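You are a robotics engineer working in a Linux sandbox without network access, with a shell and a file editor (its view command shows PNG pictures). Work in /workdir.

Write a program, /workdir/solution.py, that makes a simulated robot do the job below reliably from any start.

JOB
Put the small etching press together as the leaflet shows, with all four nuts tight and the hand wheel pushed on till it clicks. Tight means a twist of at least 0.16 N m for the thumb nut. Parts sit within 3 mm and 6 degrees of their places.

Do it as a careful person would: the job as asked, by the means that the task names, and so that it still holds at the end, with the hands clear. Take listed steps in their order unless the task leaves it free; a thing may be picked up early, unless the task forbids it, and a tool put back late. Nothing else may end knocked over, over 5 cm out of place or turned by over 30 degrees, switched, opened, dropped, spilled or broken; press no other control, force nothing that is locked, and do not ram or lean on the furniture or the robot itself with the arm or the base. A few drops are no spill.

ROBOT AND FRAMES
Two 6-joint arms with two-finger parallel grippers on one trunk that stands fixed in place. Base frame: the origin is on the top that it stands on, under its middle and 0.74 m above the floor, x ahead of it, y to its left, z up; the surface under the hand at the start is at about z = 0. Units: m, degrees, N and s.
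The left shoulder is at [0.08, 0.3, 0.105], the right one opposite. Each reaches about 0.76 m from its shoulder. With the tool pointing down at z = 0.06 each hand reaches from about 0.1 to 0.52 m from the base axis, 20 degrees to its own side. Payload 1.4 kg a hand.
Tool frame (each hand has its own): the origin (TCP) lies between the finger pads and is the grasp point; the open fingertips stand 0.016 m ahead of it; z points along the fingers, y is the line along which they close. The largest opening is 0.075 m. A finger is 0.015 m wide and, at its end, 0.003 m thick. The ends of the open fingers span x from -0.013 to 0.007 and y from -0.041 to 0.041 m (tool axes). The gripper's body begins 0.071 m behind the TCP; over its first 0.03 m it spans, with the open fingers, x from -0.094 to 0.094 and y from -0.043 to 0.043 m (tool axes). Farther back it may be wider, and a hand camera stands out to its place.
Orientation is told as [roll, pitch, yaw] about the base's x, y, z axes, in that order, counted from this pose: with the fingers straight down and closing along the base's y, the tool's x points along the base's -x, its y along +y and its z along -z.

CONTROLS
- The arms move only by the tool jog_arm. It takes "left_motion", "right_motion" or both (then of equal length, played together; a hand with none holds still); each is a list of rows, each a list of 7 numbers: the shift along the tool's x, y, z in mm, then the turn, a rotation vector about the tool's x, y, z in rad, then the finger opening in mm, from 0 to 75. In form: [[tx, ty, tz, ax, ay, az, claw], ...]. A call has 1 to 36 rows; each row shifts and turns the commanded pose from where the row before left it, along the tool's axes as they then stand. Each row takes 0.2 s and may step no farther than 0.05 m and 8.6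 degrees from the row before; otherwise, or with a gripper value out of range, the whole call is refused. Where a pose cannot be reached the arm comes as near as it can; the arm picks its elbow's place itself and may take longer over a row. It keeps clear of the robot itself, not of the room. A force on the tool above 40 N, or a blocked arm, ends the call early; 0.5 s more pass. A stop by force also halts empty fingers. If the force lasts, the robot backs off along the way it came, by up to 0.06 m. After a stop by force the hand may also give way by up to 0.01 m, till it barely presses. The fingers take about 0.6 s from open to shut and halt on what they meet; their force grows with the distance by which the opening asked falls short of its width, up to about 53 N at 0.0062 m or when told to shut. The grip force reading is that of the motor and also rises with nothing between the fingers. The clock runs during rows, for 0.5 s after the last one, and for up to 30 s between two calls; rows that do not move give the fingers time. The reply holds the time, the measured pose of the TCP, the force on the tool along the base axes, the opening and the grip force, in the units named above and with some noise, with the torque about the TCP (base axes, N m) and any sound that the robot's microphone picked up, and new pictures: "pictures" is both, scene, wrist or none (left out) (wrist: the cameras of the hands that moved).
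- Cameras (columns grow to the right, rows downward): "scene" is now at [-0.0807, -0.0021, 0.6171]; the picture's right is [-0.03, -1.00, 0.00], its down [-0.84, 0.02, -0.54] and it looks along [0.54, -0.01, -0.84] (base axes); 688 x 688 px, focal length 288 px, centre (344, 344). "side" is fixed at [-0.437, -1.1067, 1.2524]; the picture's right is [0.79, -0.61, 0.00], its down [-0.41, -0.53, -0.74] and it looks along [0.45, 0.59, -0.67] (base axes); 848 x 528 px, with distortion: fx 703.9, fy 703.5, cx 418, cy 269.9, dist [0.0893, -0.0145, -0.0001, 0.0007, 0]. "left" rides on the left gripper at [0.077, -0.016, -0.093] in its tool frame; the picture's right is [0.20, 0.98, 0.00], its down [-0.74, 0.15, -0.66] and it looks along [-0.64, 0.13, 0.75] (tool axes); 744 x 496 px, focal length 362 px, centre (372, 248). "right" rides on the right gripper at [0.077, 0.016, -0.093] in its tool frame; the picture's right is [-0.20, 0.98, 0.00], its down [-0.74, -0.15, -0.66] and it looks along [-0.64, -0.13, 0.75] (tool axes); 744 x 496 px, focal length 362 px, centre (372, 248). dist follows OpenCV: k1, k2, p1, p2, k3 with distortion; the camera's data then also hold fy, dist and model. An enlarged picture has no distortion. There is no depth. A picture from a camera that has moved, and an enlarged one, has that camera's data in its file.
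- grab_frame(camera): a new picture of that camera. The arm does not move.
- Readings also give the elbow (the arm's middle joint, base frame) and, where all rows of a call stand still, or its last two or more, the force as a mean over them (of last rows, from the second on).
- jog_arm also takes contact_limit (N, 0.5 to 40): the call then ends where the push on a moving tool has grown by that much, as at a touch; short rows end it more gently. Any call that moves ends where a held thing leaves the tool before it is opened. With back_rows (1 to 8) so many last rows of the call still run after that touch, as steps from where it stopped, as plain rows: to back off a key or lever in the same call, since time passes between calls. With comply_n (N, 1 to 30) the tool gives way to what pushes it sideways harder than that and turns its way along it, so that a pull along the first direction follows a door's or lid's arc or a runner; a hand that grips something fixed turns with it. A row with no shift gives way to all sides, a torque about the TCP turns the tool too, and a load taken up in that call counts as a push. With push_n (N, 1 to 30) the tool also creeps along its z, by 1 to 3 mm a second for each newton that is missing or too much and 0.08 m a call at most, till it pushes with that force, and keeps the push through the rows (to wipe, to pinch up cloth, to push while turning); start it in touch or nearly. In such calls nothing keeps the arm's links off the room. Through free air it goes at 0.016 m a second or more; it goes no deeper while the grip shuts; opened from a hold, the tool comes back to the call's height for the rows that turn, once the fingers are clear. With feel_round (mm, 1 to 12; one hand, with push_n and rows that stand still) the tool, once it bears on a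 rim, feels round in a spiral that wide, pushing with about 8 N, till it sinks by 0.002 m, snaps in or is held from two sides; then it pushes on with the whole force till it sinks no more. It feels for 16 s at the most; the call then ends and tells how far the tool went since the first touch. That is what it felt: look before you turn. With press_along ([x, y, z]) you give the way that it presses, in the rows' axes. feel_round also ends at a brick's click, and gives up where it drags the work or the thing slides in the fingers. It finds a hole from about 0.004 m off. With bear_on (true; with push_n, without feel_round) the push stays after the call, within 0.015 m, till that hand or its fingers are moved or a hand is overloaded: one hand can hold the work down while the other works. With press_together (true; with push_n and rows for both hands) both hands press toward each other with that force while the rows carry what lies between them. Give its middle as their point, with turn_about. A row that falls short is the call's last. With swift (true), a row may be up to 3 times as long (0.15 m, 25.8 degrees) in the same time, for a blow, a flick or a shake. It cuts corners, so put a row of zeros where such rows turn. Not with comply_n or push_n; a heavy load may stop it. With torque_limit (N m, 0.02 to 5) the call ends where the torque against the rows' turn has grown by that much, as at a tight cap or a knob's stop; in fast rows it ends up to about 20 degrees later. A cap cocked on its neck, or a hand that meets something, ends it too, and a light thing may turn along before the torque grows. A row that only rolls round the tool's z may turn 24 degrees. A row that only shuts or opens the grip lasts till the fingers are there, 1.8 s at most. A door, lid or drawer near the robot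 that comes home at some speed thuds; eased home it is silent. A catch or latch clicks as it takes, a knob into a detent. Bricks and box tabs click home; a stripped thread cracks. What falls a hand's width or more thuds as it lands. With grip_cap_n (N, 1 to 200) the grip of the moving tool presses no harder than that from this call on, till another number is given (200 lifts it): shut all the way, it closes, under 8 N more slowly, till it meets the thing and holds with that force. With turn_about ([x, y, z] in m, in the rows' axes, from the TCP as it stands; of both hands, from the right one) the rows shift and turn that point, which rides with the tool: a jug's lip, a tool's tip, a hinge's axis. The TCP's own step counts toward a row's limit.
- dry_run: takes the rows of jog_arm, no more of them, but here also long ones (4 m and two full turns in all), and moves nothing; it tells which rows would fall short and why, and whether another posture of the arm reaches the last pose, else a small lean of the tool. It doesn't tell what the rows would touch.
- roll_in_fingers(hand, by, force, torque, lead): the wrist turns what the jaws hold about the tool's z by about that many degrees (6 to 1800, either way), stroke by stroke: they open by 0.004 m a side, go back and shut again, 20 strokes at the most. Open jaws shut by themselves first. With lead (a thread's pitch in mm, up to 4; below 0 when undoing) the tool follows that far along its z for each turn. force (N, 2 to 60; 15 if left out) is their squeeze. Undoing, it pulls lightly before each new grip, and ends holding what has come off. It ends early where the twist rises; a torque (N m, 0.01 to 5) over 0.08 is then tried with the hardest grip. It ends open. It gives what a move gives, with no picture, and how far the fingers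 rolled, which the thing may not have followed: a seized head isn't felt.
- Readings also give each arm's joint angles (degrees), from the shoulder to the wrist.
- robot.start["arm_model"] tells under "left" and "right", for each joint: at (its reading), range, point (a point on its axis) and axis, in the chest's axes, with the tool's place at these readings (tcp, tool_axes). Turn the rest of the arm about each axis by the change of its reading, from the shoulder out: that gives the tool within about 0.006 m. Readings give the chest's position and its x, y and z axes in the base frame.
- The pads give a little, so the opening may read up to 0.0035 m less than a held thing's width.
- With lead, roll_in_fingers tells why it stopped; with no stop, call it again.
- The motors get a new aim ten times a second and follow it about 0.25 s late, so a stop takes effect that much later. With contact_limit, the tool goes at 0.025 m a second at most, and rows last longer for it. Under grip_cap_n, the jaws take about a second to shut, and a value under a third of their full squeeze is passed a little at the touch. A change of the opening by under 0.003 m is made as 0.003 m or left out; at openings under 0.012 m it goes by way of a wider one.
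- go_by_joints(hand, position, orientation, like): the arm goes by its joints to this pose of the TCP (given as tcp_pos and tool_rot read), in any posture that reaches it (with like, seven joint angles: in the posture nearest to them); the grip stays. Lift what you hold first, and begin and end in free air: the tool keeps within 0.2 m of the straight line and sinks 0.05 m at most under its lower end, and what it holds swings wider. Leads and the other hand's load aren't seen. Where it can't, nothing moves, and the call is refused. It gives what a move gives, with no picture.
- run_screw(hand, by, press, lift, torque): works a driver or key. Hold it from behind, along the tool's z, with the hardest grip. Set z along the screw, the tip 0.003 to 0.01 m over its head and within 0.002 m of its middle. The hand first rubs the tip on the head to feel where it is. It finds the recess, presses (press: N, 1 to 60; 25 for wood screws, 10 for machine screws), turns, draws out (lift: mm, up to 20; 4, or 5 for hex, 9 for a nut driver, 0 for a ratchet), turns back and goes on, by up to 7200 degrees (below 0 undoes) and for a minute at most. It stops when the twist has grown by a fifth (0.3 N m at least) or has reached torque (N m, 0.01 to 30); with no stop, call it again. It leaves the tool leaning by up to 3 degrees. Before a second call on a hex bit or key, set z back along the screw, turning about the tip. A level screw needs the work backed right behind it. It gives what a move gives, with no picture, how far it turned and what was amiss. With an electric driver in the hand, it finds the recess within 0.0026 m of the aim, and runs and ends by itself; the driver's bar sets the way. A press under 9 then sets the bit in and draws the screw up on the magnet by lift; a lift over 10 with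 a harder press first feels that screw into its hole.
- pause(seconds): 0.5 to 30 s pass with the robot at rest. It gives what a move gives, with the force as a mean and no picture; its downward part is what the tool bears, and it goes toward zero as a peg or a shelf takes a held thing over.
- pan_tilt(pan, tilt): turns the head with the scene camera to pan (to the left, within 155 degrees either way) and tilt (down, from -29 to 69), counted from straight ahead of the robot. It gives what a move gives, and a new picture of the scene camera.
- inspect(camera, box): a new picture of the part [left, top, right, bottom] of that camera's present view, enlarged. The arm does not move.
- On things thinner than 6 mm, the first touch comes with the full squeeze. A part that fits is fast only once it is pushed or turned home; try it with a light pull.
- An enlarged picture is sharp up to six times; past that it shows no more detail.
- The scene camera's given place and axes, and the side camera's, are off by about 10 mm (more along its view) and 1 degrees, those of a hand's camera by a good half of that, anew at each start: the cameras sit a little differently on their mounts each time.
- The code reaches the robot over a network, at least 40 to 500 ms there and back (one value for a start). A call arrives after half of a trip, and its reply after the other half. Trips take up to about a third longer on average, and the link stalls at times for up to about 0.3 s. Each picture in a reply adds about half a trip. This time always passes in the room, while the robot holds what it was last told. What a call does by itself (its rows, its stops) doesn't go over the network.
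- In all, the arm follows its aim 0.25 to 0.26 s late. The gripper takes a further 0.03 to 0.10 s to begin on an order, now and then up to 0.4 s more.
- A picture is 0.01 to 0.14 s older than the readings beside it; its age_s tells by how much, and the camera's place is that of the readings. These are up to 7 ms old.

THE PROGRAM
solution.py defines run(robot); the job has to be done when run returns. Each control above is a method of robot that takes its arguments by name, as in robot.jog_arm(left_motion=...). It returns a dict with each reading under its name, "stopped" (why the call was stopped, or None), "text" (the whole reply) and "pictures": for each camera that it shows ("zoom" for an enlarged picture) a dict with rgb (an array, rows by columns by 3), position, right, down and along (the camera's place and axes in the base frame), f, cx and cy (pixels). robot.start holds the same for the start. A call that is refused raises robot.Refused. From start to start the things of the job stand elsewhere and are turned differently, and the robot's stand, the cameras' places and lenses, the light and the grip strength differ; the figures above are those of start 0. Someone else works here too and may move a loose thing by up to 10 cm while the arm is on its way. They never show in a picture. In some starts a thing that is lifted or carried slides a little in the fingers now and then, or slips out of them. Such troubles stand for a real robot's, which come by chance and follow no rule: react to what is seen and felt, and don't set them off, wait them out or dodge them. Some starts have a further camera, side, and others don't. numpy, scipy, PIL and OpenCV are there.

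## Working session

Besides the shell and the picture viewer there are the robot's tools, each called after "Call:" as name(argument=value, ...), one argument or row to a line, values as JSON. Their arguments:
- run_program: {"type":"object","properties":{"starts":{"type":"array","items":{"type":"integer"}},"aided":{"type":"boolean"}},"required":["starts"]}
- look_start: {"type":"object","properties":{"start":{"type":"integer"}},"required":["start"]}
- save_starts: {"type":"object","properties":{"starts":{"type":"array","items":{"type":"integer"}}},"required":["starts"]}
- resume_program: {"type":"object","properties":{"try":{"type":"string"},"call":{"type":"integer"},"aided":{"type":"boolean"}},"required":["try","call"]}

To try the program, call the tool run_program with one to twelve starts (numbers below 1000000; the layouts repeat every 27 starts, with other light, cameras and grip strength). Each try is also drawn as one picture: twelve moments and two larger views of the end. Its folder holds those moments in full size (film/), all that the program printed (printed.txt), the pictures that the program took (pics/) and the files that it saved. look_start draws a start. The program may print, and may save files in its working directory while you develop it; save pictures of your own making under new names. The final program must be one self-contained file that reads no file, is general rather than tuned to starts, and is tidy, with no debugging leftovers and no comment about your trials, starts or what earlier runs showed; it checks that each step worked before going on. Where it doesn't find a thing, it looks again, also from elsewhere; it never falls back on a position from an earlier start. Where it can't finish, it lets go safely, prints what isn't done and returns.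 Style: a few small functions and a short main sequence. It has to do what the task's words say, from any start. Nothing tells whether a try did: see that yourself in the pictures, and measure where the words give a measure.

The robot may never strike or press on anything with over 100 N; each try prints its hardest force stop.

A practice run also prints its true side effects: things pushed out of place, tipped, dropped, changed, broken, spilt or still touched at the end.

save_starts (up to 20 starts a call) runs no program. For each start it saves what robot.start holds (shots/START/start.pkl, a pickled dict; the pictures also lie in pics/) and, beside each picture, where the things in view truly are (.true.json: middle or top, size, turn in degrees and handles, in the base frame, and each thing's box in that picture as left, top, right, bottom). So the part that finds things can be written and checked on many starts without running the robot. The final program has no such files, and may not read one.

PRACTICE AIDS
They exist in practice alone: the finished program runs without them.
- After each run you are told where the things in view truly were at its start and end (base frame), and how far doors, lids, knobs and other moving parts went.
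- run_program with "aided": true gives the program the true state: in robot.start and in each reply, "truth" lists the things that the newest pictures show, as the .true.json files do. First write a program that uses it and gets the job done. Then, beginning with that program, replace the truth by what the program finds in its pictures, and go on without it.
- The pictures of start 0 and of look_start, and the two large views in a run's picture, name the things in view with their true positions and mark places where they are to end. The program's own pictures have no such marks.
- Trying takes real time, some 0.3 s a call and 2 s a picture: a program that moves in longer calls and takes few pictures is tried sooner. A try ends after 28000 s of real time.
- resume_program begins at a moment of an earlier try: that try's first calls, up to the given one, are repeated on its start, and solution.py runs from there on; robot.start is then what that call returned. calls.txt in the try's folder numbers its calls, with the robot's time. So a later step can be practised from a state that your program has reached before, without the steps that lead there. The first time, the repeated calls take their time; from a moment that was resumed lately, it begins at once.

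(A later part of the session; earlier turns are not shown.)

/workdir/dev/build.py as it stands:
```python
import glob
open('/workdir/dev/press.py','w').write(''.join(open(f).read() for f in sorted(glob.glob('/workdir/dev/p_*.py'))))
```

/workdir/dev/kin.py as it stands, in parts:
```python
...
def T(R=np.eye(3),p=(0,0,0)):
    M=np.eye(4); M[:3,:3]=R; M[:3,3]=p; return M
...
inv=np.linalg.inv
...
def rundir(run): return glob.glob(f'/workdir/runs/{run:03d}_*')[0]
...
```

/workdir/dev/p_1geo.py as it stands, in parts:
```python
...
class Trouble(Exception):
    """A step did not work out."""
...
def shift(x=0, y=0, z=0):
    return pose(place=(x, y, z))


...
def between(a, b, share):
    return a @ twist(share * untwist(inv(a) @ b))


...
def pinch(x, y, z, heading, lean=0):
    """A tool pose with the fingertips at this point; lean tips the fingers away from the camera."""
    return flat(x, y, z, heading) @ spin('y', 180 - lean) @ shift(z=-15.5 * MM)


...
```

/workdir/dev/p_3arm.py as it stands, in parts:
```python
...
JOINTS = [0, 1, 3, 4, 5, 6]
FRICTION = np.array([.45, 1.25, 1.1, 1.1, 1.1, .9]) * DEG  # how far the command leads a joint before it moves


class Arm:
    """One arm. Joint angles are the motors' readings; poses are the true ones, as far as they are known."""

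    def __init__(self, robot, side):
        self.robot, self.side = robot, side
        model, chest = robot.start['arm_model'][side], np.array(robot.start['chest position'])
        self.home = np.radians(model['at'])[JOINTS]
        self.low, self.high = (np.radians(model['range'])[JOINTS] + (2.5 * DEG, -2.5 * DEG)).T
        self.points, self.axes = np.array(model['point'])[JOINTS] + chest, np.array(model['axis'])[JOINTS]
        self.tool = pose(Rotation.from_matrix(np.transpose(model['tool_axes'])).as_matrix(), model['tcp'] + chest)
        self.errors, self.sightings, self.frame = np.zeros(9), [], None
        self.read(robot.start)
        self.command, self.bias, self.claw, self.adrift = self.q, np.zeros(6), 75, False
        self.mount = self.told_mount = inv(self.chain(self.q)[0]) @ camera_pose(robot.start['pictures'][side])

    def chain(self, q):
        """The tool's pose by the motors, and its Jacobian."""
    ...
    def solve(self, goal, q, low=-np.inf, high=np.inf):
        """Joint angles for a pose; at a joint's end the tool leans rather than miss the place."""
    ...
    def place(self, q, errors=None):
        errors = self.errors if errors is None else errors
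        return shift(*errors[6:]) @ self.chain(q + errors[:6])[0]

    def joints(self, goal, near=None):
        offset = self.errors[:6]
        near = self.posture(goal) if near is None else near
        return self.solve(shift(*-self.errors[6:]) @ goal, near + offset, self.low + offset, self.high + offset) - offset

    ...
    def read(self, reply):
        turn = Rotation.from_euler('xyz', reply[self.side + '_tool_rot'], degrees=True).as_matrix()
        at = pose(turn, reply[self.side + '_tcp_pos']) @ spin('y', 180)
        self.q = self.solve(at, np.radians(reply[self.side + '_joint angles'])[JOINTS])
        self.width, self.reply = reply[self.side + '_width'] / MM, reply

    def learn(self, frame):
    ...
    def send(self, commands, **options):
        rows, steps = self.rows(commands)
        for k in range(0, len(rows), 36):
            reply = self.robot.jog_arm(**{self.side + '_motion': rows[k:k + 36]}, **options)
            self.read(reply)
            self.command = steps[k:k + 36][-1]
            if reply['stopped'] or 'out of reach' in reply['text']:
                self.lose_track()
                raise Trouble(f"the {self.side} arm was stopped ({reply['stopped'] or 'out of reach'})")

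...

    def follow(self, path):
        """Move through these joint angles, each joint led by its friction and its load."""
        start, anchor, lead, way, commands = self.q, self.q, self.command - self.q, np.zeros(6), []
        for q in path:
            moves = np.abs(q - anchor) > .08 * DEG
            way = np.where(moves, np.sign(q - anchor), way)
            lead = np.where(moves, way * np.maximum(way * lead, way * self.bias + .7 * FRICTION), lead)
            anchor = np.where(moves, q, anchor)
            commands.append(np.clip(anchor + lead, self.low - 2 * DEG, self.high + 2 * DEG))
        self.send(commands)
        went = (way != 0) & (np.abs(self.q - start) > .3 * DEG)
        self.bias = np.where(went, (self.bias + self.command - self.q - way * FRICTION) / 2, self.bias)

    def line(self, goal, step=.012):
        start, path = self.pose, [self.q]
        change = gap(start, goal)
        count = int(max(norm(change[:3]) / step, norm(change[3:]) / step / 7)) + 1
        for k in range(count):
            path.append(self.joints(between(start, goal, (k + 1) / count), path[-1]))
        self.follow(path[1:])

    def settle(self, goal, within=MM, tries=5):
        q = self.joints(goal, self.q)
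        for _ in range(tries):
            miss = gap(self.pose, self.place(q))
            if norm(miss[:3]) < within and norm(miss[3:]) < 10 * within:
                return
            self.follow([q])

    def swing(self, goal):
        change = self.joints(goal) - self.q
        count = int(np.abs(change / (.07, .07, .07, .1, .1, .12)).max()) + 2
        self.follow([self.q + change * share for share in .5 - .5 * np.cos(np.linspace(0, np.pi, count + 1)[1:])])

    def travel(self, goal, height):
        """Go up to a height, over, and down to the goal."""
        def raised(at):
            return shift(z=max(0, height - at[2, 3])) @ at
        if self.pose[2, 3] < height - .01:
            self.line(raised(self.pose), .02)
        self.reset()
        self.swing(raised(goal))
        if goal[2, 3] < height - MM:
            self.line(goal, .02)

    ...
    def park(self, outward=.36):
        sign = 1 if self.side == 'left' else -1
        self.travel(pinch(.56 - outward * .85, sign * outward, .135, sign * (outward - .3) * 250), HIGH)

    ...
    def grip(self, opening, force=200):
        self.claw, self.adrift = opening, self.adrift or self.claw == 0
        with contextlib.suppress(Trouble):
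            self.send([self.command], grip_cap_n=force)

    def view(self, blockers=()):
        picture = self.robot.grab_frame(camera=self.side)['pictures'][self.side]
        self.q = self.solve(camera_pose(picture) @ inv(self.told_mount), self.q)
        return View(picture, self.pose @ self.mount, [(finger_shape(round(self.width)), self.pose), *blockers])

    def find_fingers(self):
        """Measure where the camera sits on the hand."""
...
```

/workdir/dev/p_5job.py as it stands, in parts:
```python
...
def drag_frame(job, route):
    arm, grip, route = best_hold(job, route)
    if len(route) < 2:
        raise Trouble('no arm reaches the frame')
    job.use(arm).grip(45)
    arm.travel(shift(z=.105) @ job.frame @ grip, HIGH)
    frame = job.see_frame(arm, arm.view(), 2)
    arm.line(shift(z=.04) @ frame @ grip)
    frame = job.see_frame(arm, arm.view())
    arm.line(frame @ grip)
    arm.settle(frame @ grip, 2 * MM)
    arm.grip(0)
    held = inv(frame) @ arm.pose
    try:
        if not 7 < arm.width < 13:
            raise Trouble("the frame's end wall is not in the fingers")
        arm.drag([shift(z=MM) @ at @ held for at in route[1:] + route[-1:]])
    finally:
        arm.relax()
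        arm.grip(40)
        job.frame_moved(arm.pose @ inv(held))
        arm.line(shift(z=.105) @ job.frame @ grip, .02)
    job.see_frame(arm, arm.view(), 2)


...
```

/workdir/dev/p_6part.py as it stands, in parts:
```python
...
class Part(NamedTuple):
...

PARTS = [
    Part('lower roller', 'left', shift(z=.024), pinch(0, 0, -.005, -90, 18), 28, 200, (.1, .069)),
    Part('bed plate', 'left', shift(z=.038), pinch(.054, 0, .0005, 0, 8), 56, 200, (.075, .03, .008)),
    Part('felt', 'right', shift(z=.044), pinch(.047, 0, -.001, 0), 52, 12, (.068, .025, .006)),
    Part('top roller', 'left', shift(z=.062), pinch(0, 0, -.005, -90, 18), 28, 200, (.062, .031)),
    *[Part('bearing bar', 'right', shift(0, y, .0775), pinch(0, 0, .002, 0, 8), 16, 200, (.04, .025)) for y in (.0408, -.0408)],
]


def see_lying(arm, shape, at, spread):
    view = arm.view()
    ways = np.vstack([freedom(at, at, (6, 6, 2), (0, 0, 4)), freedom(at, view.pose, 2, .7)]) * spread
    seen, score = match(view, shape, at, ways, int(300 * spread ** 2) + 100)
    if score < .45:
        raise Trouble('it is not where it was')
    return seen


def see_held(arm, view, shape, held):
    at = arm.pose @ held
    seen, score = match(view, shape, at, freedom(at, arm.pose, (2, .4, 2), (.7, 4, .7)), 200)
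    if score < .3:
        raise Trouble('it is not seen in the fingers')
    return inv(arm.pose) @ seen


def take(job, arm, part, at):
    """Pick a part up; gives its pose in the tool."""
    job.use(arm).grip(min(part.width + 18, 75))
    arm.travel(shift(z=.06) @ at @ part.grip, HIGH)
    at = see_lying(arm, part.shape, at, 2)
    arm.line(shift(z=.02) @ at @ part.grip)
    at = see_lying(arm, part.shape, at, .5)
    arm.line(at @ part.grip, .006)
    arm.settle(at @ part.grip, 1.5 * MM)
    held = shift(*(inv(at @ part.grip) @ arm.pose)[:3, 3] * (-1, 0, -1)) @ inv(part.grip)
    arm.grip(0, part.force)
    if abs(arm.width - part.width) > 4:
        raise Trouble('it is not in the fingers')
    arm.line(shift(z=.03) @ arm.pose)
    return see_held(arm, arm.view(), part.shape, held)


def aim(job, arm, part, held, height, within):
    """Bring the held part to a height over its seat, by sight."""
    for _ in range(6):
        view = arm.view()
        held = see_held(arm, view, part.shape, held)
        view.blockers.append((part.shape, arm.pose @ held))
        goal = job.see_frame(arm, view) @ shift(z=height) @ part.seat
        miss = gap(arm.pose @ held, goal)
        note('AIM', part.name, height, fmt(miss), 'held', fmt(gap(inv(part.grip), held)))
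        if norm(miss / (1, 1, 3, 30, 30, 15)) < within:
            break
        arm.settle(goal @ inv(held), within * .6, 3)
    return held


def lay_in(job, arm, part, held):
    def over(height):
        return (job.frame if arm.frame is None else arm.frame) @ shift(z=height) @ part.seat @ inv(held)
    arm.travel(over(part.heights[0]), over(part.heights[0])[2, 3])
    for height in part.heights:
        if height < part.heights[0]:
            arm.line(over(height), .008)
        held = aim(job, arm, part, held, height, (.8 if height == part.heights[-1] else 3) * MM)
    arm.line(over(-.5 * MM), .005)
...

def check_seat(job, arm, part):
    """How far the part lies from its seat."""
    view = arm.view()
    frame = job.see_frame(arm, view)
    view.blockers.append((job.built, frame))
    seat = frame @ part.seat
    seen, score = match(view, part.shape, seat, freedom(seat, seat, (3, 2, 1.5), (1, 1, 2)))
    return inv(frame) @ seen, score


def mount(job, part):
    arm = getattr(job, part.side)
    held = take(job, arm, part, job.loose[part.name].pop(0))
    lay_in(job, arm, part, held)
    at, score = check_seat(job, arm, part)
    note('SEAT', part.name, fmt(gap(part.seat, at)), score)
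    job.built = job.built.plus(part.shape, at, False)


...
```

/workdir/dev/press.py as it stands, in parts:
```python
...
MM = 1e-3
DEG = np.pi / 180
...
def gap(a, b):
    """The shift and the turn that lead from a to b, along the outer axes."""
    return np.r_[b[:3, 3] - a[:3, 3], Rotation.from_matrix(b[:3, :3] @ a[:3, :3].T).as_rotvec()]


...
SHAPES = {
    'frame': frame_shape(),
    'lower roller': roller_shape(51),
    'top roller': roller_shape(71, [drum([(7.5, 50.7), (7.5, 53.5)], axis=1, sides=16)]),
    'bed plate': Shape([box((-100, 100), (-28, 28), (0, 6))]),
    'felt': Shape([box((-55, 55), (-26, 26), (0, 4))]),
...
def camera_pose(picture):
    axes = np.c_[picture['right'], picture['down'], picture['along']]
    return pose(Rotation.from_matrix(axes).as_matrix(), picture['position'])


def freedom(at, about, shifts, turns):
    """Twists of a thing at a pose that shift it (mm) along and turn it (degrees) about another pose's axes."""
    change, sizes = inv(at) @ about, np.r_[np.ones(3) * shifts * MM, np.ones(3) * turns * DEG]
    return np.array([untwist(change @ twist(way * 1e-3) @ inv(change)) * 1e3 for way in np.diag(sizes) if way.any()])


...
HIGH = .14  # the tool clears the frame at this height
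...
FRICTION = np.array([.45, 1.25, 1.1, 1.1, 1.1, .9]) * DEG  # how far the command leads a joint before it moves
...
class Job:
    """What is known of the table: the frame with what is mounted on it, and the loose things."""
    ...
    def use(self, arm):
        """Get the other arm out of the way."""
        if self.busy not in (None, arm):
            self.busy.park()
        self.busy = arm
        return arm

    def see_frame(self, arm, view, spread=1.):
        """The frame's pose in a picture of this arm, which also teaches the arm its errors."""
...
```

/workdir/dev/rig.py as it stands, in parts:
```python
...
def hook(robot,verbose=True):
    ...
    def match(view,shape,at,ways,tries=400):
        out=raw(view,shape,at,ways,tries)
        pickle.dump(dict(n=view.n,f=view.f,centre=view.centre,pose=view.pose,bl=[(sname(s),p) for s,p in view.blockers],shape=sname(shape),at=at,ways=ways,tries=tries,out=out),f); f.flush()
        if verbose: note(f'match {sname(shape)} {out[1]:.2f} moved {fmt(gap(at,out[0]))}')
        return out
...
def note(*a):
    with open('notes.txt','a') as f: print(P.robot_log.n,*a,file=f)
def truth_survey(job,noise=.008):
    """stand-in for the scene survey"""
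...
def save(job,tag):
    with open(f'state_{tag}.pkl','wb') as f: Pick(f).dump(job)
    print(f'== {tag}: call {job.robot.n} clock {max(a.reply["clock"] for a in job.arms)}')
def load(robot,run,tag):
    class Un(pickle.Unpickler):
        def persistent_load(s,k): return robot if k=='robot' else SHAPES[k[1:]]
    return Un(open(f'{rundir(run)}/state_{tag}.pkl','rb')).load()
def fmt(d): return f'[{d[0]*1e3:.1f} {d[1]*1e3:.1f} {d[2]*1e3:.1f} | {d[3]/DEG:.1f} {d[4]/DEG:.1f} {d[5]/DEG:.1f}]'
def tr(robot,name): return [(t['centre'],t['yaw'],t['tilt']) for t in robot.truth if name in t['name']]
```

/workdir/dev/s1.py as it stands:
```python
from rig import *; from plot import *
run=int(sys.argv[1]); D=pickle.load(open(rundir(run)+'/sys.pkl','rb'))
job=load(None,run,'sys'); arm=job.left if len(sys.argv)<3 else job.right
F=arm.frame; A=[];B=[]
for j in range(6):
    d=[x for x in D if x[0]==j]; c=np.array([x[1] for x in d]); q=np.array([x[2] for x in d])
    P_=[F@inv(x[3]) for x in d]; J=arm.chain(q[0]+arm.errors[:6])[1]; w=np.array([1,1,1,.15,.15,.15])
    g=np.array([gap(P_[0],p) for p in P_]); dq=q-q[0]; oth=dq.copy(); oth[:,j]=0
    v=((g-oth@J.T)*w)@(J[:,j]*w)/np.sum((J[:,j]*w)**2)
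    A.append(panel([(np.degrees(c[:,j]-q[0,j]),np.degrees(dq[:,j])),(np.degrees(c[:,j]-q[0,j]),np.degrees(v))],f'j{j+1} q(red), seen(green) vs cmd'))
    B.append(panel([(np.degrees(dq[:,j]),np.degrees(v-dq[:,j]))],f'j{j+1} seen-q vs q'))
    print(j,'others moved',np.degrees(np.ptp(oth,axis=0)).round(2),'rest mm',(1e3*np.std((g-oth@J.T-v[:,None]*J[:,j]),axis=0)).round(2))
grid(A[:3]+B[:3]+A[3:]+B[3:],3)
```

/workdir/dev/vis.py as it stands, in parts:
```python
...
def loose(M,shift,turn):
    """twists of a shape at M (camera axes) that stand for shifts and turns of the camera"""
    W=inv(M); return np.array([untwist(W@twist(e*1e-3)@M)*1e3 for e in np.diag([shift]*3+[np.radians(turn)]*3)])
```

View /tmp/m.png

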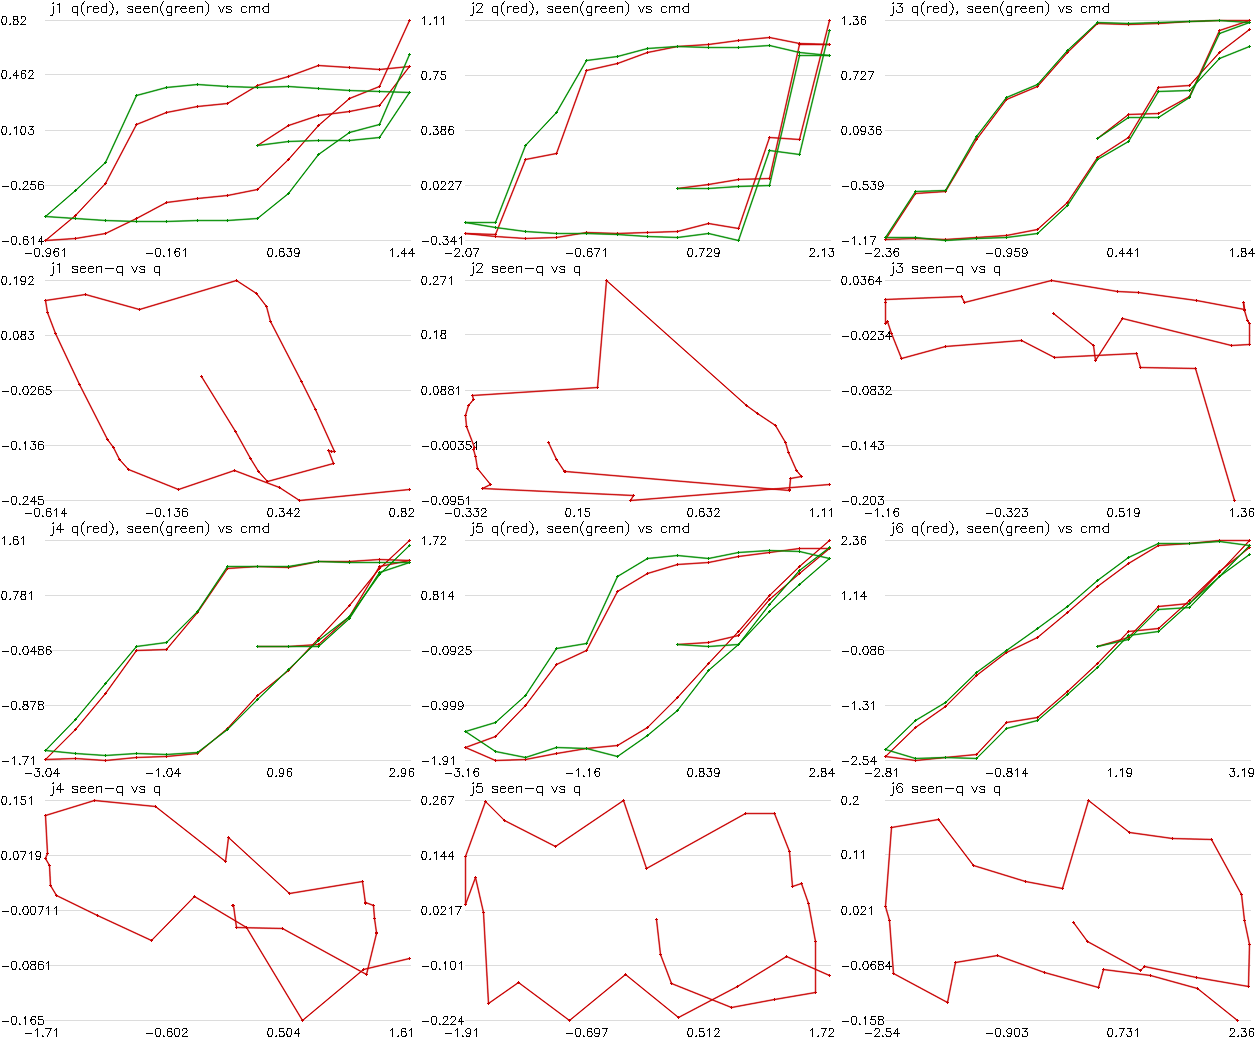

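```bash
cd /workdir
cat > solution.py <<'E'
import sys; sys.path.insert(0,'/workdir/dev')
from rig import *
def run(robot):
    robot=hook(robot,False); job=load(robot,10,'frame'); arm=job.left; out=[]; rng=np.random.default_rng(0)
    def look(tag):
        v=arm.view(); g=arm.frame
        seen,s=P.match(v,SHAPES['frame'],g,np.vstack([freedom(g,g,3,1),freedom(g,v.pose,2,1)]),150)
        out.append((tag,arm.command.copy(),arm.q.copy(),inv(arm.pose)@seen,s)); pickle.dump(out,open('sys.pkl','wb'))
    G=job.frame@pinch(0,0,.105,-90,18)
    arm.travel(G,HIGH); job.see_frame(arm,arm.view()); save(job,'sys')
    J=arm.chain(arm.q)[1]; dz=np.linalg.solve(J,[0,0,-1e-3,0,0,0]); print(np.degrees(dz),np.degrees(arm.q)); print((J[:3]*DEG*1e3).round(1))
    u=np.radians([1,1,2,-2,1.9,1.5]); u[4]*=-np.sign(J[:3,0]@J[:3,4]); w=np.sign(u)
    for rep in range(8):
        for n,size in ((1,1),(3,1),(6,1),(2,.5)):
            q=arm.joints(shift(*rng.normal(size=3)*.002)@G,arm.q)
            back=q-u*size-w*FRICTION
            arm.send([back,back]+[q-u*size*(1-k/n)+w*FRICTION for k in range(1,n+1)]); look((n,size,0))
            for k in (1,2):
                c=arm.command+dz*4*np.array([0,1,1,1,0,0]); c[[0,4,5]]=(arm.q+.4*w*FRICTION)[[0,4,5]]
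                arm.send(np.linspace(arm.command,c,2+rep%2)[1:]); look((n,size,k))
E
cat > dev/s2.py <<'E'
from rig import *
np.set_printoptions(precision=2,suppress=True,linewidth=200)
run=int(sys.argv[1]); D=pickle.load(open(rundir(run)+'/sys.pkl','rb'))
job=load(None,run,'sys'); arm=job.left if len(sys.argv)<3 else job.right; F=arm.frame
S=np.array([1e3]*3+[1/DEG]*3)
tags=sorted({d[0][:2] for d in D})
for t in tags:
    d=[x for x in D if x[0][:2]==t]; T=[F@inv(x[3]) for x in d]
    g=np.array([gap(arm.place(x[1]),p) for x,p in zip(d,T)])[::3]*S
    print(t,'true-cmd mean',g.mean(0),'sd',g.std(0)); l=np.degrees([x[1]-x[2] for x in d])[::3]; print('     lead',l.mean(0),l.std(0))
    for k in (1,2):
        m=np.array([gap(a,b) for a,b in zip(T[k-1::3],T[k::3])])*S
        print('     step',k,m.mean(0),m.std(0))
E
```

```text
(no output)
```

Call:
resume_program(
  try="010_start3",
  call=91,
)

```text
start 3: the program ran to its end; ended at 288 s after 195 calls; force stops 0; side effects: none; picture: runs/012_start3/film.png
truly, at the start (base frame, m): press frame middle [0.38, 0.016, 0.05], turned -17.0 degrees; lower roller middle [0.324, 0.181, 0.019], turned -91.0 degrees; bed plate middle [0.445, 0.249, 0.016], turned -91.0 degrees; felt pad middle [0.295, -0.24, 0.015], turned -90.0 degrees; top roller middle [0.316, 0.256, 0.019], turned -91.0 degrees; bearing bar middle [0.375, -0.22, 0.016], turned -90.0 degrees; bearing bar middle [0.44, -0.22, 0.016], turned -90.0 degrees; thumb nut middle [0.239, -0.479, 0.007], turned 70.0 degrees; thumb nut middle [0.359, -0.416, 0.009], turned -20.0 degrees; thumb nut middle [0.226, -0.4, 0.007], turned -119.0 degrees; thumb nut middle [0.362, -0.301, 0.012], turned -78.0 degrees; hand wheel middle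 [0.3, -0.36, 0.02], turned -90.0 degrees; roller tray middle [0.37, 0.25, 0.007], turned -91.0 degrees; fittings tray middle [0.365, -0.28, 0.008], turned -90.0 degrees; yellow t-shirt middle [0.603, -0.421, 0.032], its own corners (two of the hem, then the upper outer ends) [[0.524, -0.425, 0.001], [0.596, -0.417, 0.001], [0.652, -0.519, 0.001], [0.548, -0.344, 0.001]], the middle of its top edge [0.687, -0.443, 0.005], 21% lying open; fern print tea towel middle [0.614, 0.422, 0.029], its own corners [[0.506, 0.454, 0.001], [0.582, 0.358, 0.001], [0.649, 0.361, 0.001], [0.599, 0.512, 0.001]], 22% lying open
truly, at the end (base frame, m): press frame middle [0.194, -0.021, 0.05], turned -178.0 degrees; lower roller middle [0.324, 0.181, 0.019], turned -91.0 degrees; bed plate middle [0.445, 0.249, 0.016], turned -91.0 degrees; felt pad middle [0.295, -0.24, 0.015], turned -90.0 degrees; top roller middle [0.316, 0.256, 0.019], turned -91.0 degrees; bearing bar middle [0.375, -0.22, 0.016], turned -90.0 degrees; bearing bar middle [0.44, -0.22, 0.016], turned -90.0 degrees; thumb nut middle [0.239, -0.479, 0.007], turned 70.0 degrees; thumb nut middle [0.359, -0.416, 0.009], turned -20.0 degrees; thumb nut middle [0.226, -0.4, 0.007], turned -119.0 degrees; thumb nut middle [0.362, -0.301, 0.012], turned -78.0 degrees; hand wheel middle [0.3, -0.36, 0.02], turned -90.0 degrees; fittings tray middle [0.365, -0.28, 0.008], turned -90.0 degrees; roller tray middle [0.37, 0.25, 0.007], turned -91.0 degrees; yellow t-shirt middle [0.603, -0.421, 0.032], its own corners (two of the hem, then the upper outer ends) [[0.524, -0.425, 0.001], [0.596, -0.417, 0.001], [0.652, -0.519, 0.001], [0.548, -0.344, 0.001]], the middle of its top edge [0.687, -0.443, 0.005], 21% lying open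; press leaflet middle [0.62, 0.02, 0.133], turned -90.0 degrees
== sys: call 3 clock 122.8
[ 0.         -0.00167714  0.2290427  -0.22736556  0.          0.        ] [ 65.98380423   7.97805312  95.34664514  58.48093873  83.0519522  -22.49101459]
[[-5.5  0.2 -1.7 -1.7  2.7 -0.8]
 [-2.4 -0.3  3.8  3.9  1.2 -0. ]
 [-0.  -5.7 -5.  -0.6 -0.1 -0. ]]
```

```bash
cd /workdir/dev; ls ../runs | tail -1; python3 s2.py $(ls ../runs | tail -1 | cut -c1-3 | sed 's/^0*//')
```

```text
012_start3
(1, 1) true-cmd mean [ 0.45  2.76  8.88 -1.35  0.81 -1.06] sd [1.65 1.58 1.43 0.08 0.11 0.18]
     lead [ 0.88  1.1   0.35 -1.36  1.34  1.27] [0.3  0.32 0.59 0.36 0.17 0.28]
     step 1 [ 0.91 -0.99 -3.74 -0.06 -0.26  0.31] [0.57 0.92 0.91 0.2  0.15 0.08]
     step 2 [-0.02  0.06 -4.01  0.03  0.01 -0.02] [0.27 0.59 0.96 0.12 0.05 0.02]
(2, 0.5) true-cmd mean [ 1.04  1.25 10.27 -1.71  0.46 -0.77] sd [0.82 1.66 1.03 0.17 0.11 0.1 ]
     lead [ 0.77  1.31  0.54 -1.14  1.13  0.99] [0.19 0.32 0.53 0.28 0.19 0.19]
     step 1 [-0.04  0.45 -4.62  0.25  0.03  0.1 ] [0.59 1.23 1.08 0.23 0.14 0.07]
     step 2 [-0.22  0.45 -4.4   0.1   0.03 -0.03] [0.25 0.61 1.18 0.14 0.06 0.02]
(3, 1) true-cmd mean [ 1.34  1.69 10.85 -1.64  0.55 -0.81] sd [0.42 0.82 0.88 0.07 0.09 0.1 ]
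     lead [ 0.86  1.21  0.76 -1.42  1.2   1.11] [0.14 0.2  0.26 0.26 0.11 0.16]
     step 1 [ 0.08  0.14 -4.76  0.2  -0.04  0.15] [0.28 0.54 1.59 0.14 0.07 0.03]
     step 2 [-0.02  0.03 -4.01  0.01  0.01 -0.02] [0.28 0.6  1.09 0.17 0.06 0.01]
(6, 1) true-cmd mean [ 0.94  1.61 10.89 -1.74  0.42 -0.77] sd [0.53 0.6  0.55 0.18 0.08 0.07]
     lead [ 0.76  1.44  0.52 -1.21  1.12  1.03] [0.11 0.18 0.21 0.19 0.12 0.14]
     step 1 [-0.02  0.11 -4.14  0.15  0.01  0.05] [0.18 0.44 0.34 0.11 0.06 0.05]
     step 2 [-0.04  0.05 -4.04  0.03  0.01 -0.03] [0.17 0.39 0.49 0.13 0.06 0.01]
```

```bash
cd /workdir
cat > solution.py <<'E'
import sys; sys.path.insert(0,'/workdir/dev')
from rig import *
def run(robot):
    robot=hook(robot,False); job=Job(robot); truth_survey(job); np.set_printoptions(precision=2,suppress=True,linewidth=200)
    for arm in job.arms: arm.park(); arm.find_fingers()
    for arm,sg in zip(job.arms,(1,-1)):
        job.use(arm); G=pinch(job.frame[0,3]-.06,job.frame[1,3]+sg*.09,.13,-55*sg,15)
        arm.travel(G,HIGH); job.see_frame(arm,arm.view(),2); q=arm.joints(G,arm.q); u=np.radians([1,1,2,-2,1.9,1.5]); res=[]
        for rep in range(6):
            s=1-2*(rep%2); w=np.sign(u)*s; back=q-u*s-w*FRICTION
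            arm.send(list(np.linspace(arm.command,back,4)[1:])+[q-u*s*(1-k/7)+w*FRICTION for k in range(1,8)])
            v=arm.view(); g=arm.frame
            seen,sc=P.match(v,SHAPES['frame'],g,np.vstack([freedom(g,g,3,1),freedom(g,v.pose,2,1)]),150)
            true=arm.joints(g@inv(seen)@arm.pose,arm.q)
            res.append(np.degrees([arm.command-arm.q,arm.q-true]))
        res=np.array(res); a,b=res[::2].mean(0),res[1::2].mean(0)
        print(arm.side,'fric',(a-b)[0]/2*np.sign(u),'bias',(a+b)[0]/2,'play',(a-b)[1]/2*np.sign(u))
E
```

```text
(no output)
```

Call:
run_program(
  starts=[0,1,5],
  aided=true,
)

```text
start 0: the program ran to its end; ended at 65 s after 35 calls; force stops 0; side effects: none; picture: runs/013_start0/film.png
truly, at the start (base frame, m): press frame middle [0.338, 0.038, 0.05], turned -142.0 degrees; lower roller middle [0.325, 0.25, 0.019], turned -93.0 degrees; bed plate middle [0.449, 0.314, 0.016], turned -93.0 degrees; felt pad middle [0.295, -0.19, 0.015], turned -90.0 degrees; top roller middle [0.32, 0.325, 0.019], turned -93.0 degrees; bearing bar middle [0.375, -0.17, 0.016], turned -90.0 degrees; bearing bar middle [0.44, -0.17, 0.016], turned -90.0 degrees; thumb nut middle [0.475, -0.396, 0.007], turned -137.0 degrees; thumb nut middle [0.355, -0.453, 0.007], turned 162.0 degrees; thumb nut middle [0.466, -0.269, 0.012], turned -141.0 degrees; thumb nut middle [0.4, -0.367, 0.009], turned 139.0 degrees; hand wheel middle [0.259, -0.312, 0.02], turned -92.0 degrees; roller tray middle [0.374, 0.318, 0.007], turned -93.0 degrees; fittings tray middle [0.365, -0.23, 0.008], turned -90.0 degrees; yellow t-shirt middle [0.603, -0.371, 0.032], its own corners (two of the hem, then the upper outer ends)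 [[0.524, -0.375, 0.001], [0.596, -0.367, 0.001], [0.652, -0.469, 0.001], [0.548, -0.294, 0.001]], the middle of its top edge [0.687, -0.393, 0.005], 21% lying open; fern print tea towel middle [0.614, 0.472, 0.029], its own corners [[0.506, 0.504, 0.001], [0.582, 0.408, 0.001], [0.649, 0.411, 0.001], [0.599, 0.562, 0.001]], 22% lying open
truly, at the end (base frame, m): press frame middle [0.338, 0.038, 0.05], turned -142.0 degrees; lower roller middle [0.325, 0.25, 0.019], turned -93.0 degrees; bed plate middle [0.449, 0.314, 0.016], turned -93.0 degrees; felt pad middle [0.295, -0.19, 0.015], turned -90.0 degrees; top roller middle [0.32, 0.325, 0.019], turned -93.0 degrees; bearing bar middle [0.375, -0.17, 0.016], turned -90.0 degrees; bearing bar middle [0.44, -0.17, 0.016], turned -90.0 degrees; thumb nut middle [0.475, -0.396, 0.007], turned -137.0 degrees; thumb nut middle [0.355, -0.453, 0.007], turned 162.0 degrees; thumb nut middle [0.466, -0.269, 0.012], turned -141.0 degrees; thumb nut middle [0.4, -0.367, 0.009], turned 139.0 degrees; hand wheel middle [0.259, -0.312, 0.02], turned -92.0 degrees; roller tray middle [0.374, 0.318, 0.007], turned -93.0 degrees; fittings tray middle [0.365, -0.23, 0.008], turned -90.0 degrees; press leaflet middle [0.62, 0.04, 0.133], turned -90.0 degrees; fern print tea towel middle [0.614, 0.472, 0.029], its own corners [[0.506, 0.504, 0.001], [0.582, 0.408, 0.001], [0.649, 0.411, 0.001], [0.599, 0.562, 0.001]], 22% lying open
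left fric [0.44 1.12 1.11 1.06 0.99 0.55] bias [ 0.01 -0.25  0.15 -0.22  0.06  0.07] play [0.18 0.03 0.04 0.03 0.15 0.05]
right fric [0.44 1.39 1.13 1.07 1.09 0.83] bias [-0.15 -0.19 -0.11 -0.27  0.07 -0.15] play [0.18 0.05 0.11 0.11 0.12 0.07]

start 1: the program ran to its end; ended at 58 s after 35 calls; force stops 0; side effects: none; picture: runs/013_start1/film.png
truly, at the start (base frame, m): press frame middle [0.375, 0.021, 0.05], turned -160.0 degrees; lower roller middle [0.327, 0.2, 0.019], turned -87.0 degrees; bed plate middle [0.444, 0.276, 0.016], turned -87.0 degrees; felt pad middle [0.295, -0.24, 0.015], turned -90.0 degrees; top roller middle [0.314, 0.275, 0.019], turned -87.0 degrees; bearing bar middle [0.375, -0.22, 0.016], turned -90.0 degrees; bearing bar middle [0.44, -0.22, 0.016], turned -90.0 degrees; thumb nut middle [0.319, -0.504, 0.007], turned 127.0 degrees; thumb nut middle [0.367, -0.446, 0.007], turned -96.0 degrees; thumb nut middle [0.394, -0.352, 0.012], turned 70.0 degrees; thumb nut middle [0.411, -0.307, 0.012], turned -94.0 degrees; hand wheel middle [0.303, -0.384, 0.02], turned -105.0 degrees; roller tray middle [0.369, 0.272, 0.007], turned -87.0 degrees; fittings tray middle [0.365, -0.28, 0.008], turned -90.0 degrees; yellow t-shirt middle [0.603, -0.421, 0.032], its own corners (two of the hem, then the upper outer ends) [[0.524, -0.425, 0.001], [0.596, -0.417, 0.001], [0.652, -0.519, 0.001], [0.548, -0.344, 0.001]], the middle of its top edge [0.687, -0.443, 0.005], 21% lying open; fern print tea towel middle [0.614, 0.422, 0.029], its own corners [[0.506, 0.454, 0.001], [0.582, 0.358, 0.001], [0.649, 0.361, 0.001], [0.599, 0.512, 0.001]], 22% lying open
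truly, at the end (base frame, m): press frame middle [0.375, 0.021, 0.05], turned -160.0 degrees; lower roller middle [0.327, 0.2, 0.019], turned -87.0 degrees; bed plate middle [0.444, 0.276, 0.016], turned -87.0 degrees; felt pad middle [0.295, -0.24, 0.015], turned -90.0 degrees; top roller middle [0.314, 0.275, 0.019], turned -87.0 degrees; bearing bar middle [0.375, -0.22, 0.016], turned -90.0 degrees; bearing bar middle [0.44, -0.22, 0.016], turned -90.0 degrees; thumb nut middle [0.319, -0.504, 0.007], turned 127.0 degrees; thumb nut middle [0.367, -0.446, 0.007], turned -96.0 degrees; thumb nut middle [0.394, -0.352, 0.012], turned 70.0 degrees; thumb nut middle [0.411, -0.307, 0.012], turned -94.0 degrees; hand wheel middle [0.303, -0.384, 0.02], turned -105.0 degrees; roller tray middle [0.369, 0.272, 0.007], turned -87.0 degrees; fittings tray middle [0.365, -0.28, 0.008], turned -90.0 degrees; press leaflet middle [0.62, -0.01, 0.133], turned -90.0 degrees; fern print tea towel middle [0.614, 0.422, 0.029], its own corners [[0.506, 0.454, 0.001], [0.582, 0.358, 0.001], [0.649, 0.361, 0.001], [0.599, 0.512, 0.001]], 22% lying open
left fric [0.57 1.23 1.13 1.27 1.27 0.75] bias [-0.16 -0.43 -0.   -0.   -0.18 -0.19] play [0.26 0.07 0.03 0.07 0.26 0.14]
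right fric [0.5  1.35 1.06 1.08 1.23 0.84] bias [-0.12 -0.36  0.21 -0.29 -0.07 -0.07] play [0.24 0.06 0.01 0.03 0.25 0.11]

start 5: the program ran to its end; ended at 69 s after 35 calls; force stops 0; side effects: none; picture: runs/013_start5/film.png
truly, at the start (base frame, m): press frame middle [0.355, -0.047, 0.05], turned -168.0 degrees; lower roller middle [0.323, 0.15, 0.019], turned -91.0 degrees; bed plate middle [0.445, 0.216, 0.016], turned -91.0 degrees; felt pad middle [0.299, -0.244, 0.015], turned -91.0 degrees; top roller middle [0.315, 0.225, 0.019], turned -91.0 degrees; bearing bar middle [0.38, -0.225, 0.016], turned -91.0 degrees; bearing bar middle [0.445, -0.226, 0.016], turned -91.0 degrees; thumb nut middle [0.294, -0.497, 0.007], turned 143.0 degrees; thumb nut middle [0.364, -0.367, 0.012], turned -105.0 degrees; thumb nut middle [0.398, -0.448, 0.007], turned -117.0 degrees; thumb nut middle [0.209, -0.411, 0.007], turned 141.0 degrees; hand wheel middle [0.179, -0.305, 0.015], turned -83.0 degrees; fittings tray middle [0.369, -0.285, 0.008], turned -91.0 degrees; roller tray middle [0.37, 0.218, 0.007], turned -91.0 degrees; yellow t-shirt middle [0.603, -0.421, 0.032], its own corners (two of the hem, then the upper outer ends) [[0.524, -0.425, 0.001], [0.596, -0.417, 0.001], [0.652, -0.519, 0.001], [0.548, -0.344, 0.001]], the middle of its top edge [0.687, -0.443, 0.005], 21% lying open; fern print tea towel middle [0.614, 0.422, 0.029], its own corners [[0.506, 0.454, 0.001], [0.582, 0.358, 0.001], [0.649, 0.361, 0.001], [0.599, 0.512, 0.001]], 22% lying open
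truly, at the end (base frame, m): press frame middle [0.355, -0.047, 0.05], turned -168.0 degrees; lower roller middle [0.323, 0.15, 0.019], turned -91.0 degrees; bed plate middle [0.445, 0.216, 0.016], turned -91.0 degrees; felt pad middle [0.299, -0.244, 0.015], turned -91.0 degrees; top roller middle [0.315, 0.225, 0.019], turned -91.0 degrees; bearing bar middle [0.38, -0.225, 0.016], turned -91.0 degrees; bearing bar middle [0.445, -0.226, 0.016], turned -91.0 degrees; thumb nut middle [0.294, -0.497, 0.007], turned 143.0 degrees; thumb nut middle [0.364, -0.367, 0.012], turned -105.0 degrees; thumb nut middle [0.398, -0.448, 0.007], turned -117.0 degrees; thumb nut middle [0.209, -0.411, 0.007], turned 141.0 degrees; hand wheel middle [0.179, -0.305, 0.015], turned -83.0 degrees; fittings tray middle [0.369, -0.285, 0.008], turned -91.0 degrees; roller tray middle [0.37, 0.218, 0.007], turned -91.0 degrees; press leaflet middle [0.62, -0.01, 0.133], turned -90.0 degrees; fern print tea towel middle [0.614, 0.422, 0.029], its own corners [[0.506, 0.454, 0.001], [0.582, 0.358, 0.001], [0.649, 0.361, 0.001], [0.599, 0.512, 0.001]], 22% lying open
left fric [0.44 1.43 0.93 0.93 0.97 0.91] bias [ 0.01 -0.41  0.01 -0.03 -0.01  0.09] play [0.2  0.08 0.05 0.07 0.16 0.07]
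right fric [0.47 1.05 1.15 1.32 1.29 0.87] bias [ 0.01  0.12 -0.43 -0.01 -0.    0.04] play [0.23 0.05 0.06 0.07 0.2  0.11]
```

```bash
cd /workdir/dev; python3 - <<'E'
s=open('p_3arm.py').read()
s=s.replace('''FRICTION = np.array([.45, 1.25, 1.1, 1.1, 1.1, .9]) * DEG  # how far the command leads a joint before it moves
''','''FRICTION = np.array([.69, 1.32, 1.13, 1.18, 1.33, .9]) * DEG  # how far the command leads a moving joint
PLAY = np.array([.21, .06, .05, .06, .19, .09]) * DEG  # how far its reading leads it
RUN_UP = np.array([.9, .8, 1, -1, 1.7, 1.2]) * DEG  # a shorter move sticks and jumps


def ease(count):
    return .5 - .5 * np.cos(np.linspace(0, np.pi, count + 1)[1:])
''')
s=s.replace('''Joint angles are the motors' readings; poses are the true ones, as far as they are known.''','''Joint angles count as the motors do; poses are the true ones, as far as they are known.''')
s=s.replace('''        self.read(robot.start)
        self.command, self.bias, self.claw, self.adrift = self.q, np.zeros(6), 75, False
''','''        self.command, self.bias, self.claw, self.adrift = self.home, np.zeros(6), 75, False
        self.read(robot.start)
        self.command = self.q
''')
s=s.replace('''        self.q = self.solve(at, np.radians(reply[self.side + '_joint angles'])[JOINTS])
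        self.width, self.reply = reply[self.side + '_width'] / MM, reply
''','''        self.sense(at, np.radians(reply[self.side + '_joint angles'])[JOINTS])
        self.width, self.reply = reply[self.side + '_width'] / MM, reply

    def sense(self, told_pose, near):
        q = self.solve(told_pose, near)
        self.q = q - PLAY * np.clip((self.command - q - self.bias) / (FRICTION - PLAY), -1, 1)
''')
s=s.replace('''            self.read(reply)
            self.command = steps[k:k + 36][-1]
''','''            self.command = steps[k:k + 36][-1]
            self.read(reply)
''')
s=s.replace("        self.q = self.solve(camera_pose(picture) @ inv(self.told_mount), self.q)\n","        self.sense(camera_pose(picture) @ inv(self.told_mount), self.q)\n")
a=s.index("    def follow(self"); b=s.index("    def travel(self")
s=s[:a]+'''    def follow(self, path):
        """Move through these joint angles, each joint led by its friction and its load."""
        start, commands = self.q, []
        lead, way, anchor = np.clip(self.command - start - self.bias, -.6 * FRICTION, .6 * FRICTION), np.zeros(6), start
        idle = np.abs(np.array(path) - start).max(0) < .2 * DEG
        for q in path:
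            moves = (np.abs(q - anchor) > .03 * DEG) & ~idle
            way, anchor = np.where(moves, np.sign(q - anchor), way), np.where(moves, q, anchor)
            lead = np.where(moves, way * FRICTION, lead)
            commands.append(np.clip(anchor + self.bias + lead, self.low - 2 * DEG, self.high + 2 * DEG))
        self.send(commands)
        went = np.abs(np.array(path) - path[-1]).max(0) > .7 * DEG
        self.bias = self.bias + .6 * went * (self.command - self.q - lead - self.bias)

    def line(self, goal, step=.01):
        start, path = self.pose, [self.q]
        change = gap(start, goal)
        for share in ease(int(max(norm(change[:3]) / step, norm(change[3:]) / step / 7)) + 3):
            path.append(self.joints(between(start, goal, share), path[-1]))
        self.follow(path[1:])

    def approach(self, goal, way=(0, 0, -1)):
        """Come to a pose with a run-up, so that every joint ends on the same side of its friction each time."""
        q = self.joints(goal, self.q)
        run = np.linalg.solve(self.chain(q)[1], np.r_[way, 0, 0, 0] * .006)
        run = np.where(np.abs(run) > .5 * DEG, np.sign(run) * np.maximum(np.abs(run), np.abs(RUN_UP)), RUN_UP)
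        count = int(np.abs(q - run - self.q).max() / .03) + 3
        self.follow([self.q + (q - run - self.q) * share for share in ease(count)] + list(np.linspace(q - run, q, 7)[1:]))

    def steer(self, look, within, tries=6, way=(0, 0, -1)):
        """Approach the goal that look() finds in a new picture, until the tool is that near it across the way."""
        goal = look()
        for _ in range(tries):
            self.approach(goal, way)
            goal = look()
            miss = gap(self.pose, goal)
            note('STEER', fmt(miss))
            if norm(np.r_[miss[:3] * (1 - .7 * np.abs(way)), miss[3:] * .03]) < within:
                break
        return goal

    def swing(self, goal):
        change = self.joints(goal) - self.q
        count = int(np.abs(change / (.07, .07, .07, .1, .1, .12)).max()) + 4
        self.follow([self.q + change * share for share in ease(count)])

'''+s[b:]
open('p_3arm.py','w').write(s)

s=open('p_5job.py').read()
s=s.replace('''    arm.line(frame @ grip)
    arm.settle(frame @ grip, 2 * MM)
''','''    arm.line(frame @ grip)
''')
open('p_5job.py','w').write(s)

s=open('p_6part.py').read()
a=s.index("PARTS = ["); b=s.index("def see_lying")
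s=s[:a]+'''PARTS = [
    Part('lower roller', 'left', shift(z=.0245), pinch(0, .015, -.004, -90, 8), 28, 200, (.1, .068)),
    Part('bed plate', 'left', shift(z=.0385), pinch(.054, 0, .0005, 0, 8), 56, 200, (.075, .007)),
    Part('felt', 'right', shift(z=.0445), pinch(.047, 0, -.001, 0), 52, 12, (.068, .005)),
    Part('top roller', 'left', shift(z=.0625), pinch(0, .015, -.004, -90, 8), 28, 200, (.062, .03)),
    *[Part('bearing bar', 'right', shift(0, y, .0775), pinch(0, 0, .002, 0, 8), 16, 200, (.04, .026)) for y in (.0408, -.0408)],
]


'''+s[b:]
a=s.index("def take("); b=s.index("def check_seat")
s=s[:a]+'''def take(job, arm, part, at):
    """Pick a part up; leaves its pose in the tool with the arm."""
    def look():
        nonlocal at
        at = see_lying(arm, part.shape, at, 1)
        return shift(z=.018) @ at @ part.grip
    job.use(arm).grip(min(part.width + 18, 75))
    arm.travel(shift(z=.06) @ at @ part.grip, HIGH)
    at = see_lying(arm, part.shape, at, 2)
    arm.line(shift(z=.025) @ at @ part.grip)
    arm.steer(look, 1.5 * MM, 3)
    arm.line(shift(z=(at @ part.grip - arm.pose)[2, 3]) @ arm.pose, .003)
    arm.held = shift(*(inv(at @ part.grip) @ arm.pose)[:3, 3] * (-1, 0, -1)) @ inv(part.grip)
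    arm.grip(0, part.force)
    if abs(arm.width - part.width) > 4:
        raise Trouble('it is not in the fingers')
    arm.line(shift(z=.03) @ arm.pose)
    see_held(arm, arm.view(), part.shape)
    note('HELD', fmt(gap(inv(part.grip), arm.held)))


def lay_in(job, arm, part):
    def over(height):
        return (job.frame if arm.frame is None else arm.frame) @ shift(z=height) @ part.seat @ inv(arm.held)

    def look(height):
        view = arm.view()
        see_held(arm, view, part.shape)
        job.see_frame(arm, view)
        return over(height)
    high, low = part.heights
    arm.travel(over(high), over(high)[2, 3])
    arm.steer(lambda: look(high), 3 * MM, 2)
    arm.line(over(low + .008))
    arm.steer(lambda: look(low), .8 * MM)
    note('HELD', fmt(gap(inv(part.grip), arm.held)))
    arm.line(shift(z=(over(-MM) - arm.pose)[2, 3]) @ arm.pose, .002)
    note('LOW', fmt(gap(over(0), arm.pose)))
    look(0)
    note('LOW', fmt(gap(over(0), arm.pose)))
    arm.grip(part.width + 9)
    arm.line(shift(z=high) @ arm.pose)


'''+s[b:]
s=s.replace('''def see_held(arm, view, shape, held):
    at = arm.pose @ held
''','''def see_held(arm, view, shape):
    at = arm.pose @ arm.held
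''').replace('''    return inv(arm.pose) @ seen


def take''','''    arm.held = inv(arm.pose) @ seen
    view.blockers.append((shape, seen))


def take''')
s=s.replace('''    held = take(job, arm, part, job.loose[part.name].pop(0))
    lay_in(job, arm, part, held)
''','''    take(job, arm, part, job.loose[part.name].pop(0))
    lay_in(job, arm, part)
''')
open('p_6part.py','w').write(s)
E
python3 build.py
cat > ../solution.py <<'E'
import sys; sys.path.insert(0,'/workdir/dev')
from rig import *
def run(robot):
    robot=hook(robot); job=load(robot,10,'frame')
    for k,part in enumerate(PARTS):
        mount(job,part); print(tr(robot,part.name),tr(robot,'press frame')); save(job,f'p{k}')
E
```

```text
(no output)
```

Call:
resume_program(
  try="010_start3",
  call=91,
  aided=true,
)

```text
start 3: the program ran to its end; ended at 505 s after 230 calls; force stops 1, the hardest at 40 N; side effects: none; picture: runs/014_start3/film.png
truly, at the start (base frame, m): press frame middle [0.38, 0.016, 0.05], turned -17.0 degrees; lower roller middle [0.324, 0.181, 0.019], turned -91.0 degrees; bed plate middle [0.445, 0.249, 0.016], turned -91.0 degrees; felt pad middle [0.295, -0.24, 0.015], turned -90.0 degrees; top roller middle [0.316, 0.256, 0.019], turned -91.0 degrees; bearing bar middle [0.375, -0.22, 0.016], turned -90.0 degrees; bearing bar middle [0.44, -0.22, 0.016], turned -90.0 degrees; thumb nut middle [0.239, -0.479, 0.007], turned 70.0 degrees; thumb nut middle [0.359, -0.416, 0.009], turned -20.0 degrees; thumb nut middle [0.226, -0.4, 0.007], turned -119.0 degrees; thumb nut middle [0.362, -0.301, 0.012], turned -78.0 degrees; hand wheel middle [0.3, -0.36, 0.02], turned -90.0 degrees; roller tray middle [0.37, 0.25, 0.007], turned -91.0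 degrees; fittings tray middle [0.365, -0.28, 0.008], turned -90.0 degrees; yellow t-shirt middle [0.603, -0.421, 0.032], its own corners (two of the hem, then the upper outer ends) [[0.524, -0.425, 0.001], [0.596, -0.417, 0.001], [0.652, -0.519, 0.001], [0.548, -0.344, 0.001]], the middle of its top edge [0.687, -0.443, 0.005], 21% lying open; fern print tea towel middle [0.614, 0.422, 0.029], its own corners [[0.506, 0.454, 0.001], [0.582, 0.358, 0.001], [0.649, 0.361, 0.001], [0.599, 0.512, 0.001]], 22% lying open
truly, at the end (base frame, m): press frame middle [0.194, -0.021, 0.05], turned -178.0 degrees; lower roller middle [0.195, -0.02, 0.025], turned -178.0 degrees; bed plate middle [0.193, -0.02, 0.042], turned -178.0 degrees; felt pad middle [0.194, -0.021, 0.047], turned -179.0 degrees; top roller middle [0.194, -0.01, 0.062], turned -178.0 degrees; bearing bar middle [0.187, 0.013, 0.086], turned -176.0 degrees; bearing bar middle [0.194, -0.062, 0.1], turned -178.0 degrees; thumb nut middle [0.239, -0.479, 0.007], turned 70.0 degrees; thumb nut middle [0.359, -0.416, 0.009], turned -20.0 degrees; thumb nut middle [0.226, -0.4, 0.007], turned -119.0 degrees; thumb nut middle [0.362, -0.301, 0.012], turned -78.0 degrees; hand wheel middle [0.3, -0.36, 0.02], turned -90.0 degrees; roller tray middle [0.37, 0.251, 0.007], turned -91.0 degrees; fittings tray middle [0.365, -0.28, 0.008], turned -90.0 degrees; fern print tea towel middle [0.614, 0.422, 0.029], its own corners [[0.506, 0.454, 0.001], [0.582, 0.358, 0.001], [0.649, 0.361, 0.001], [0.599, 0.512, 0.001]], 22% lying open; press leaflet middle [0.62, 0.02, 0.133], turned -90.0 degrees
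[([0.195, -0.02, 0.025], -178.0, 90)] [([0.194, -0.021, 0.05], -178.0, 0)]
== p0: call 39 clock 183.6
[([0.194, -0.022, 0.042], -178.0, 0)] [([0.194, -0.021, 0.05], -178.0, 0)]
== p1: call 80 clock 252.8
[([0.194, -0.021, 0.047], -179.0, 0)] [([0.194, -0.021, 0.05], -178.0, 0)]
== p2: call 118 clock 318.0
[([0.194, -0.012, 0.082], 179.0, 75)] [([0.194, -0.021, 0.05], -178.0, 0)]
== p3: call 159 clock 388.3
[([0.187, 0.013, 0.086], -176.0, 104), ([0.44, -0.22, 0.016], -90.0, 0)] [([0.194, -0.021, 0.05], -178.0, 0)]
== p4: call 197 clock 452.3
[([0.187, 0.013, 0.086], -176.0, 104), ([0.194, -0.062, 0.1], -178.0, 0)] [([0.194, -0.021, 0.05], -178.0, 0)]
== p5: call 230 clock 505.0
```

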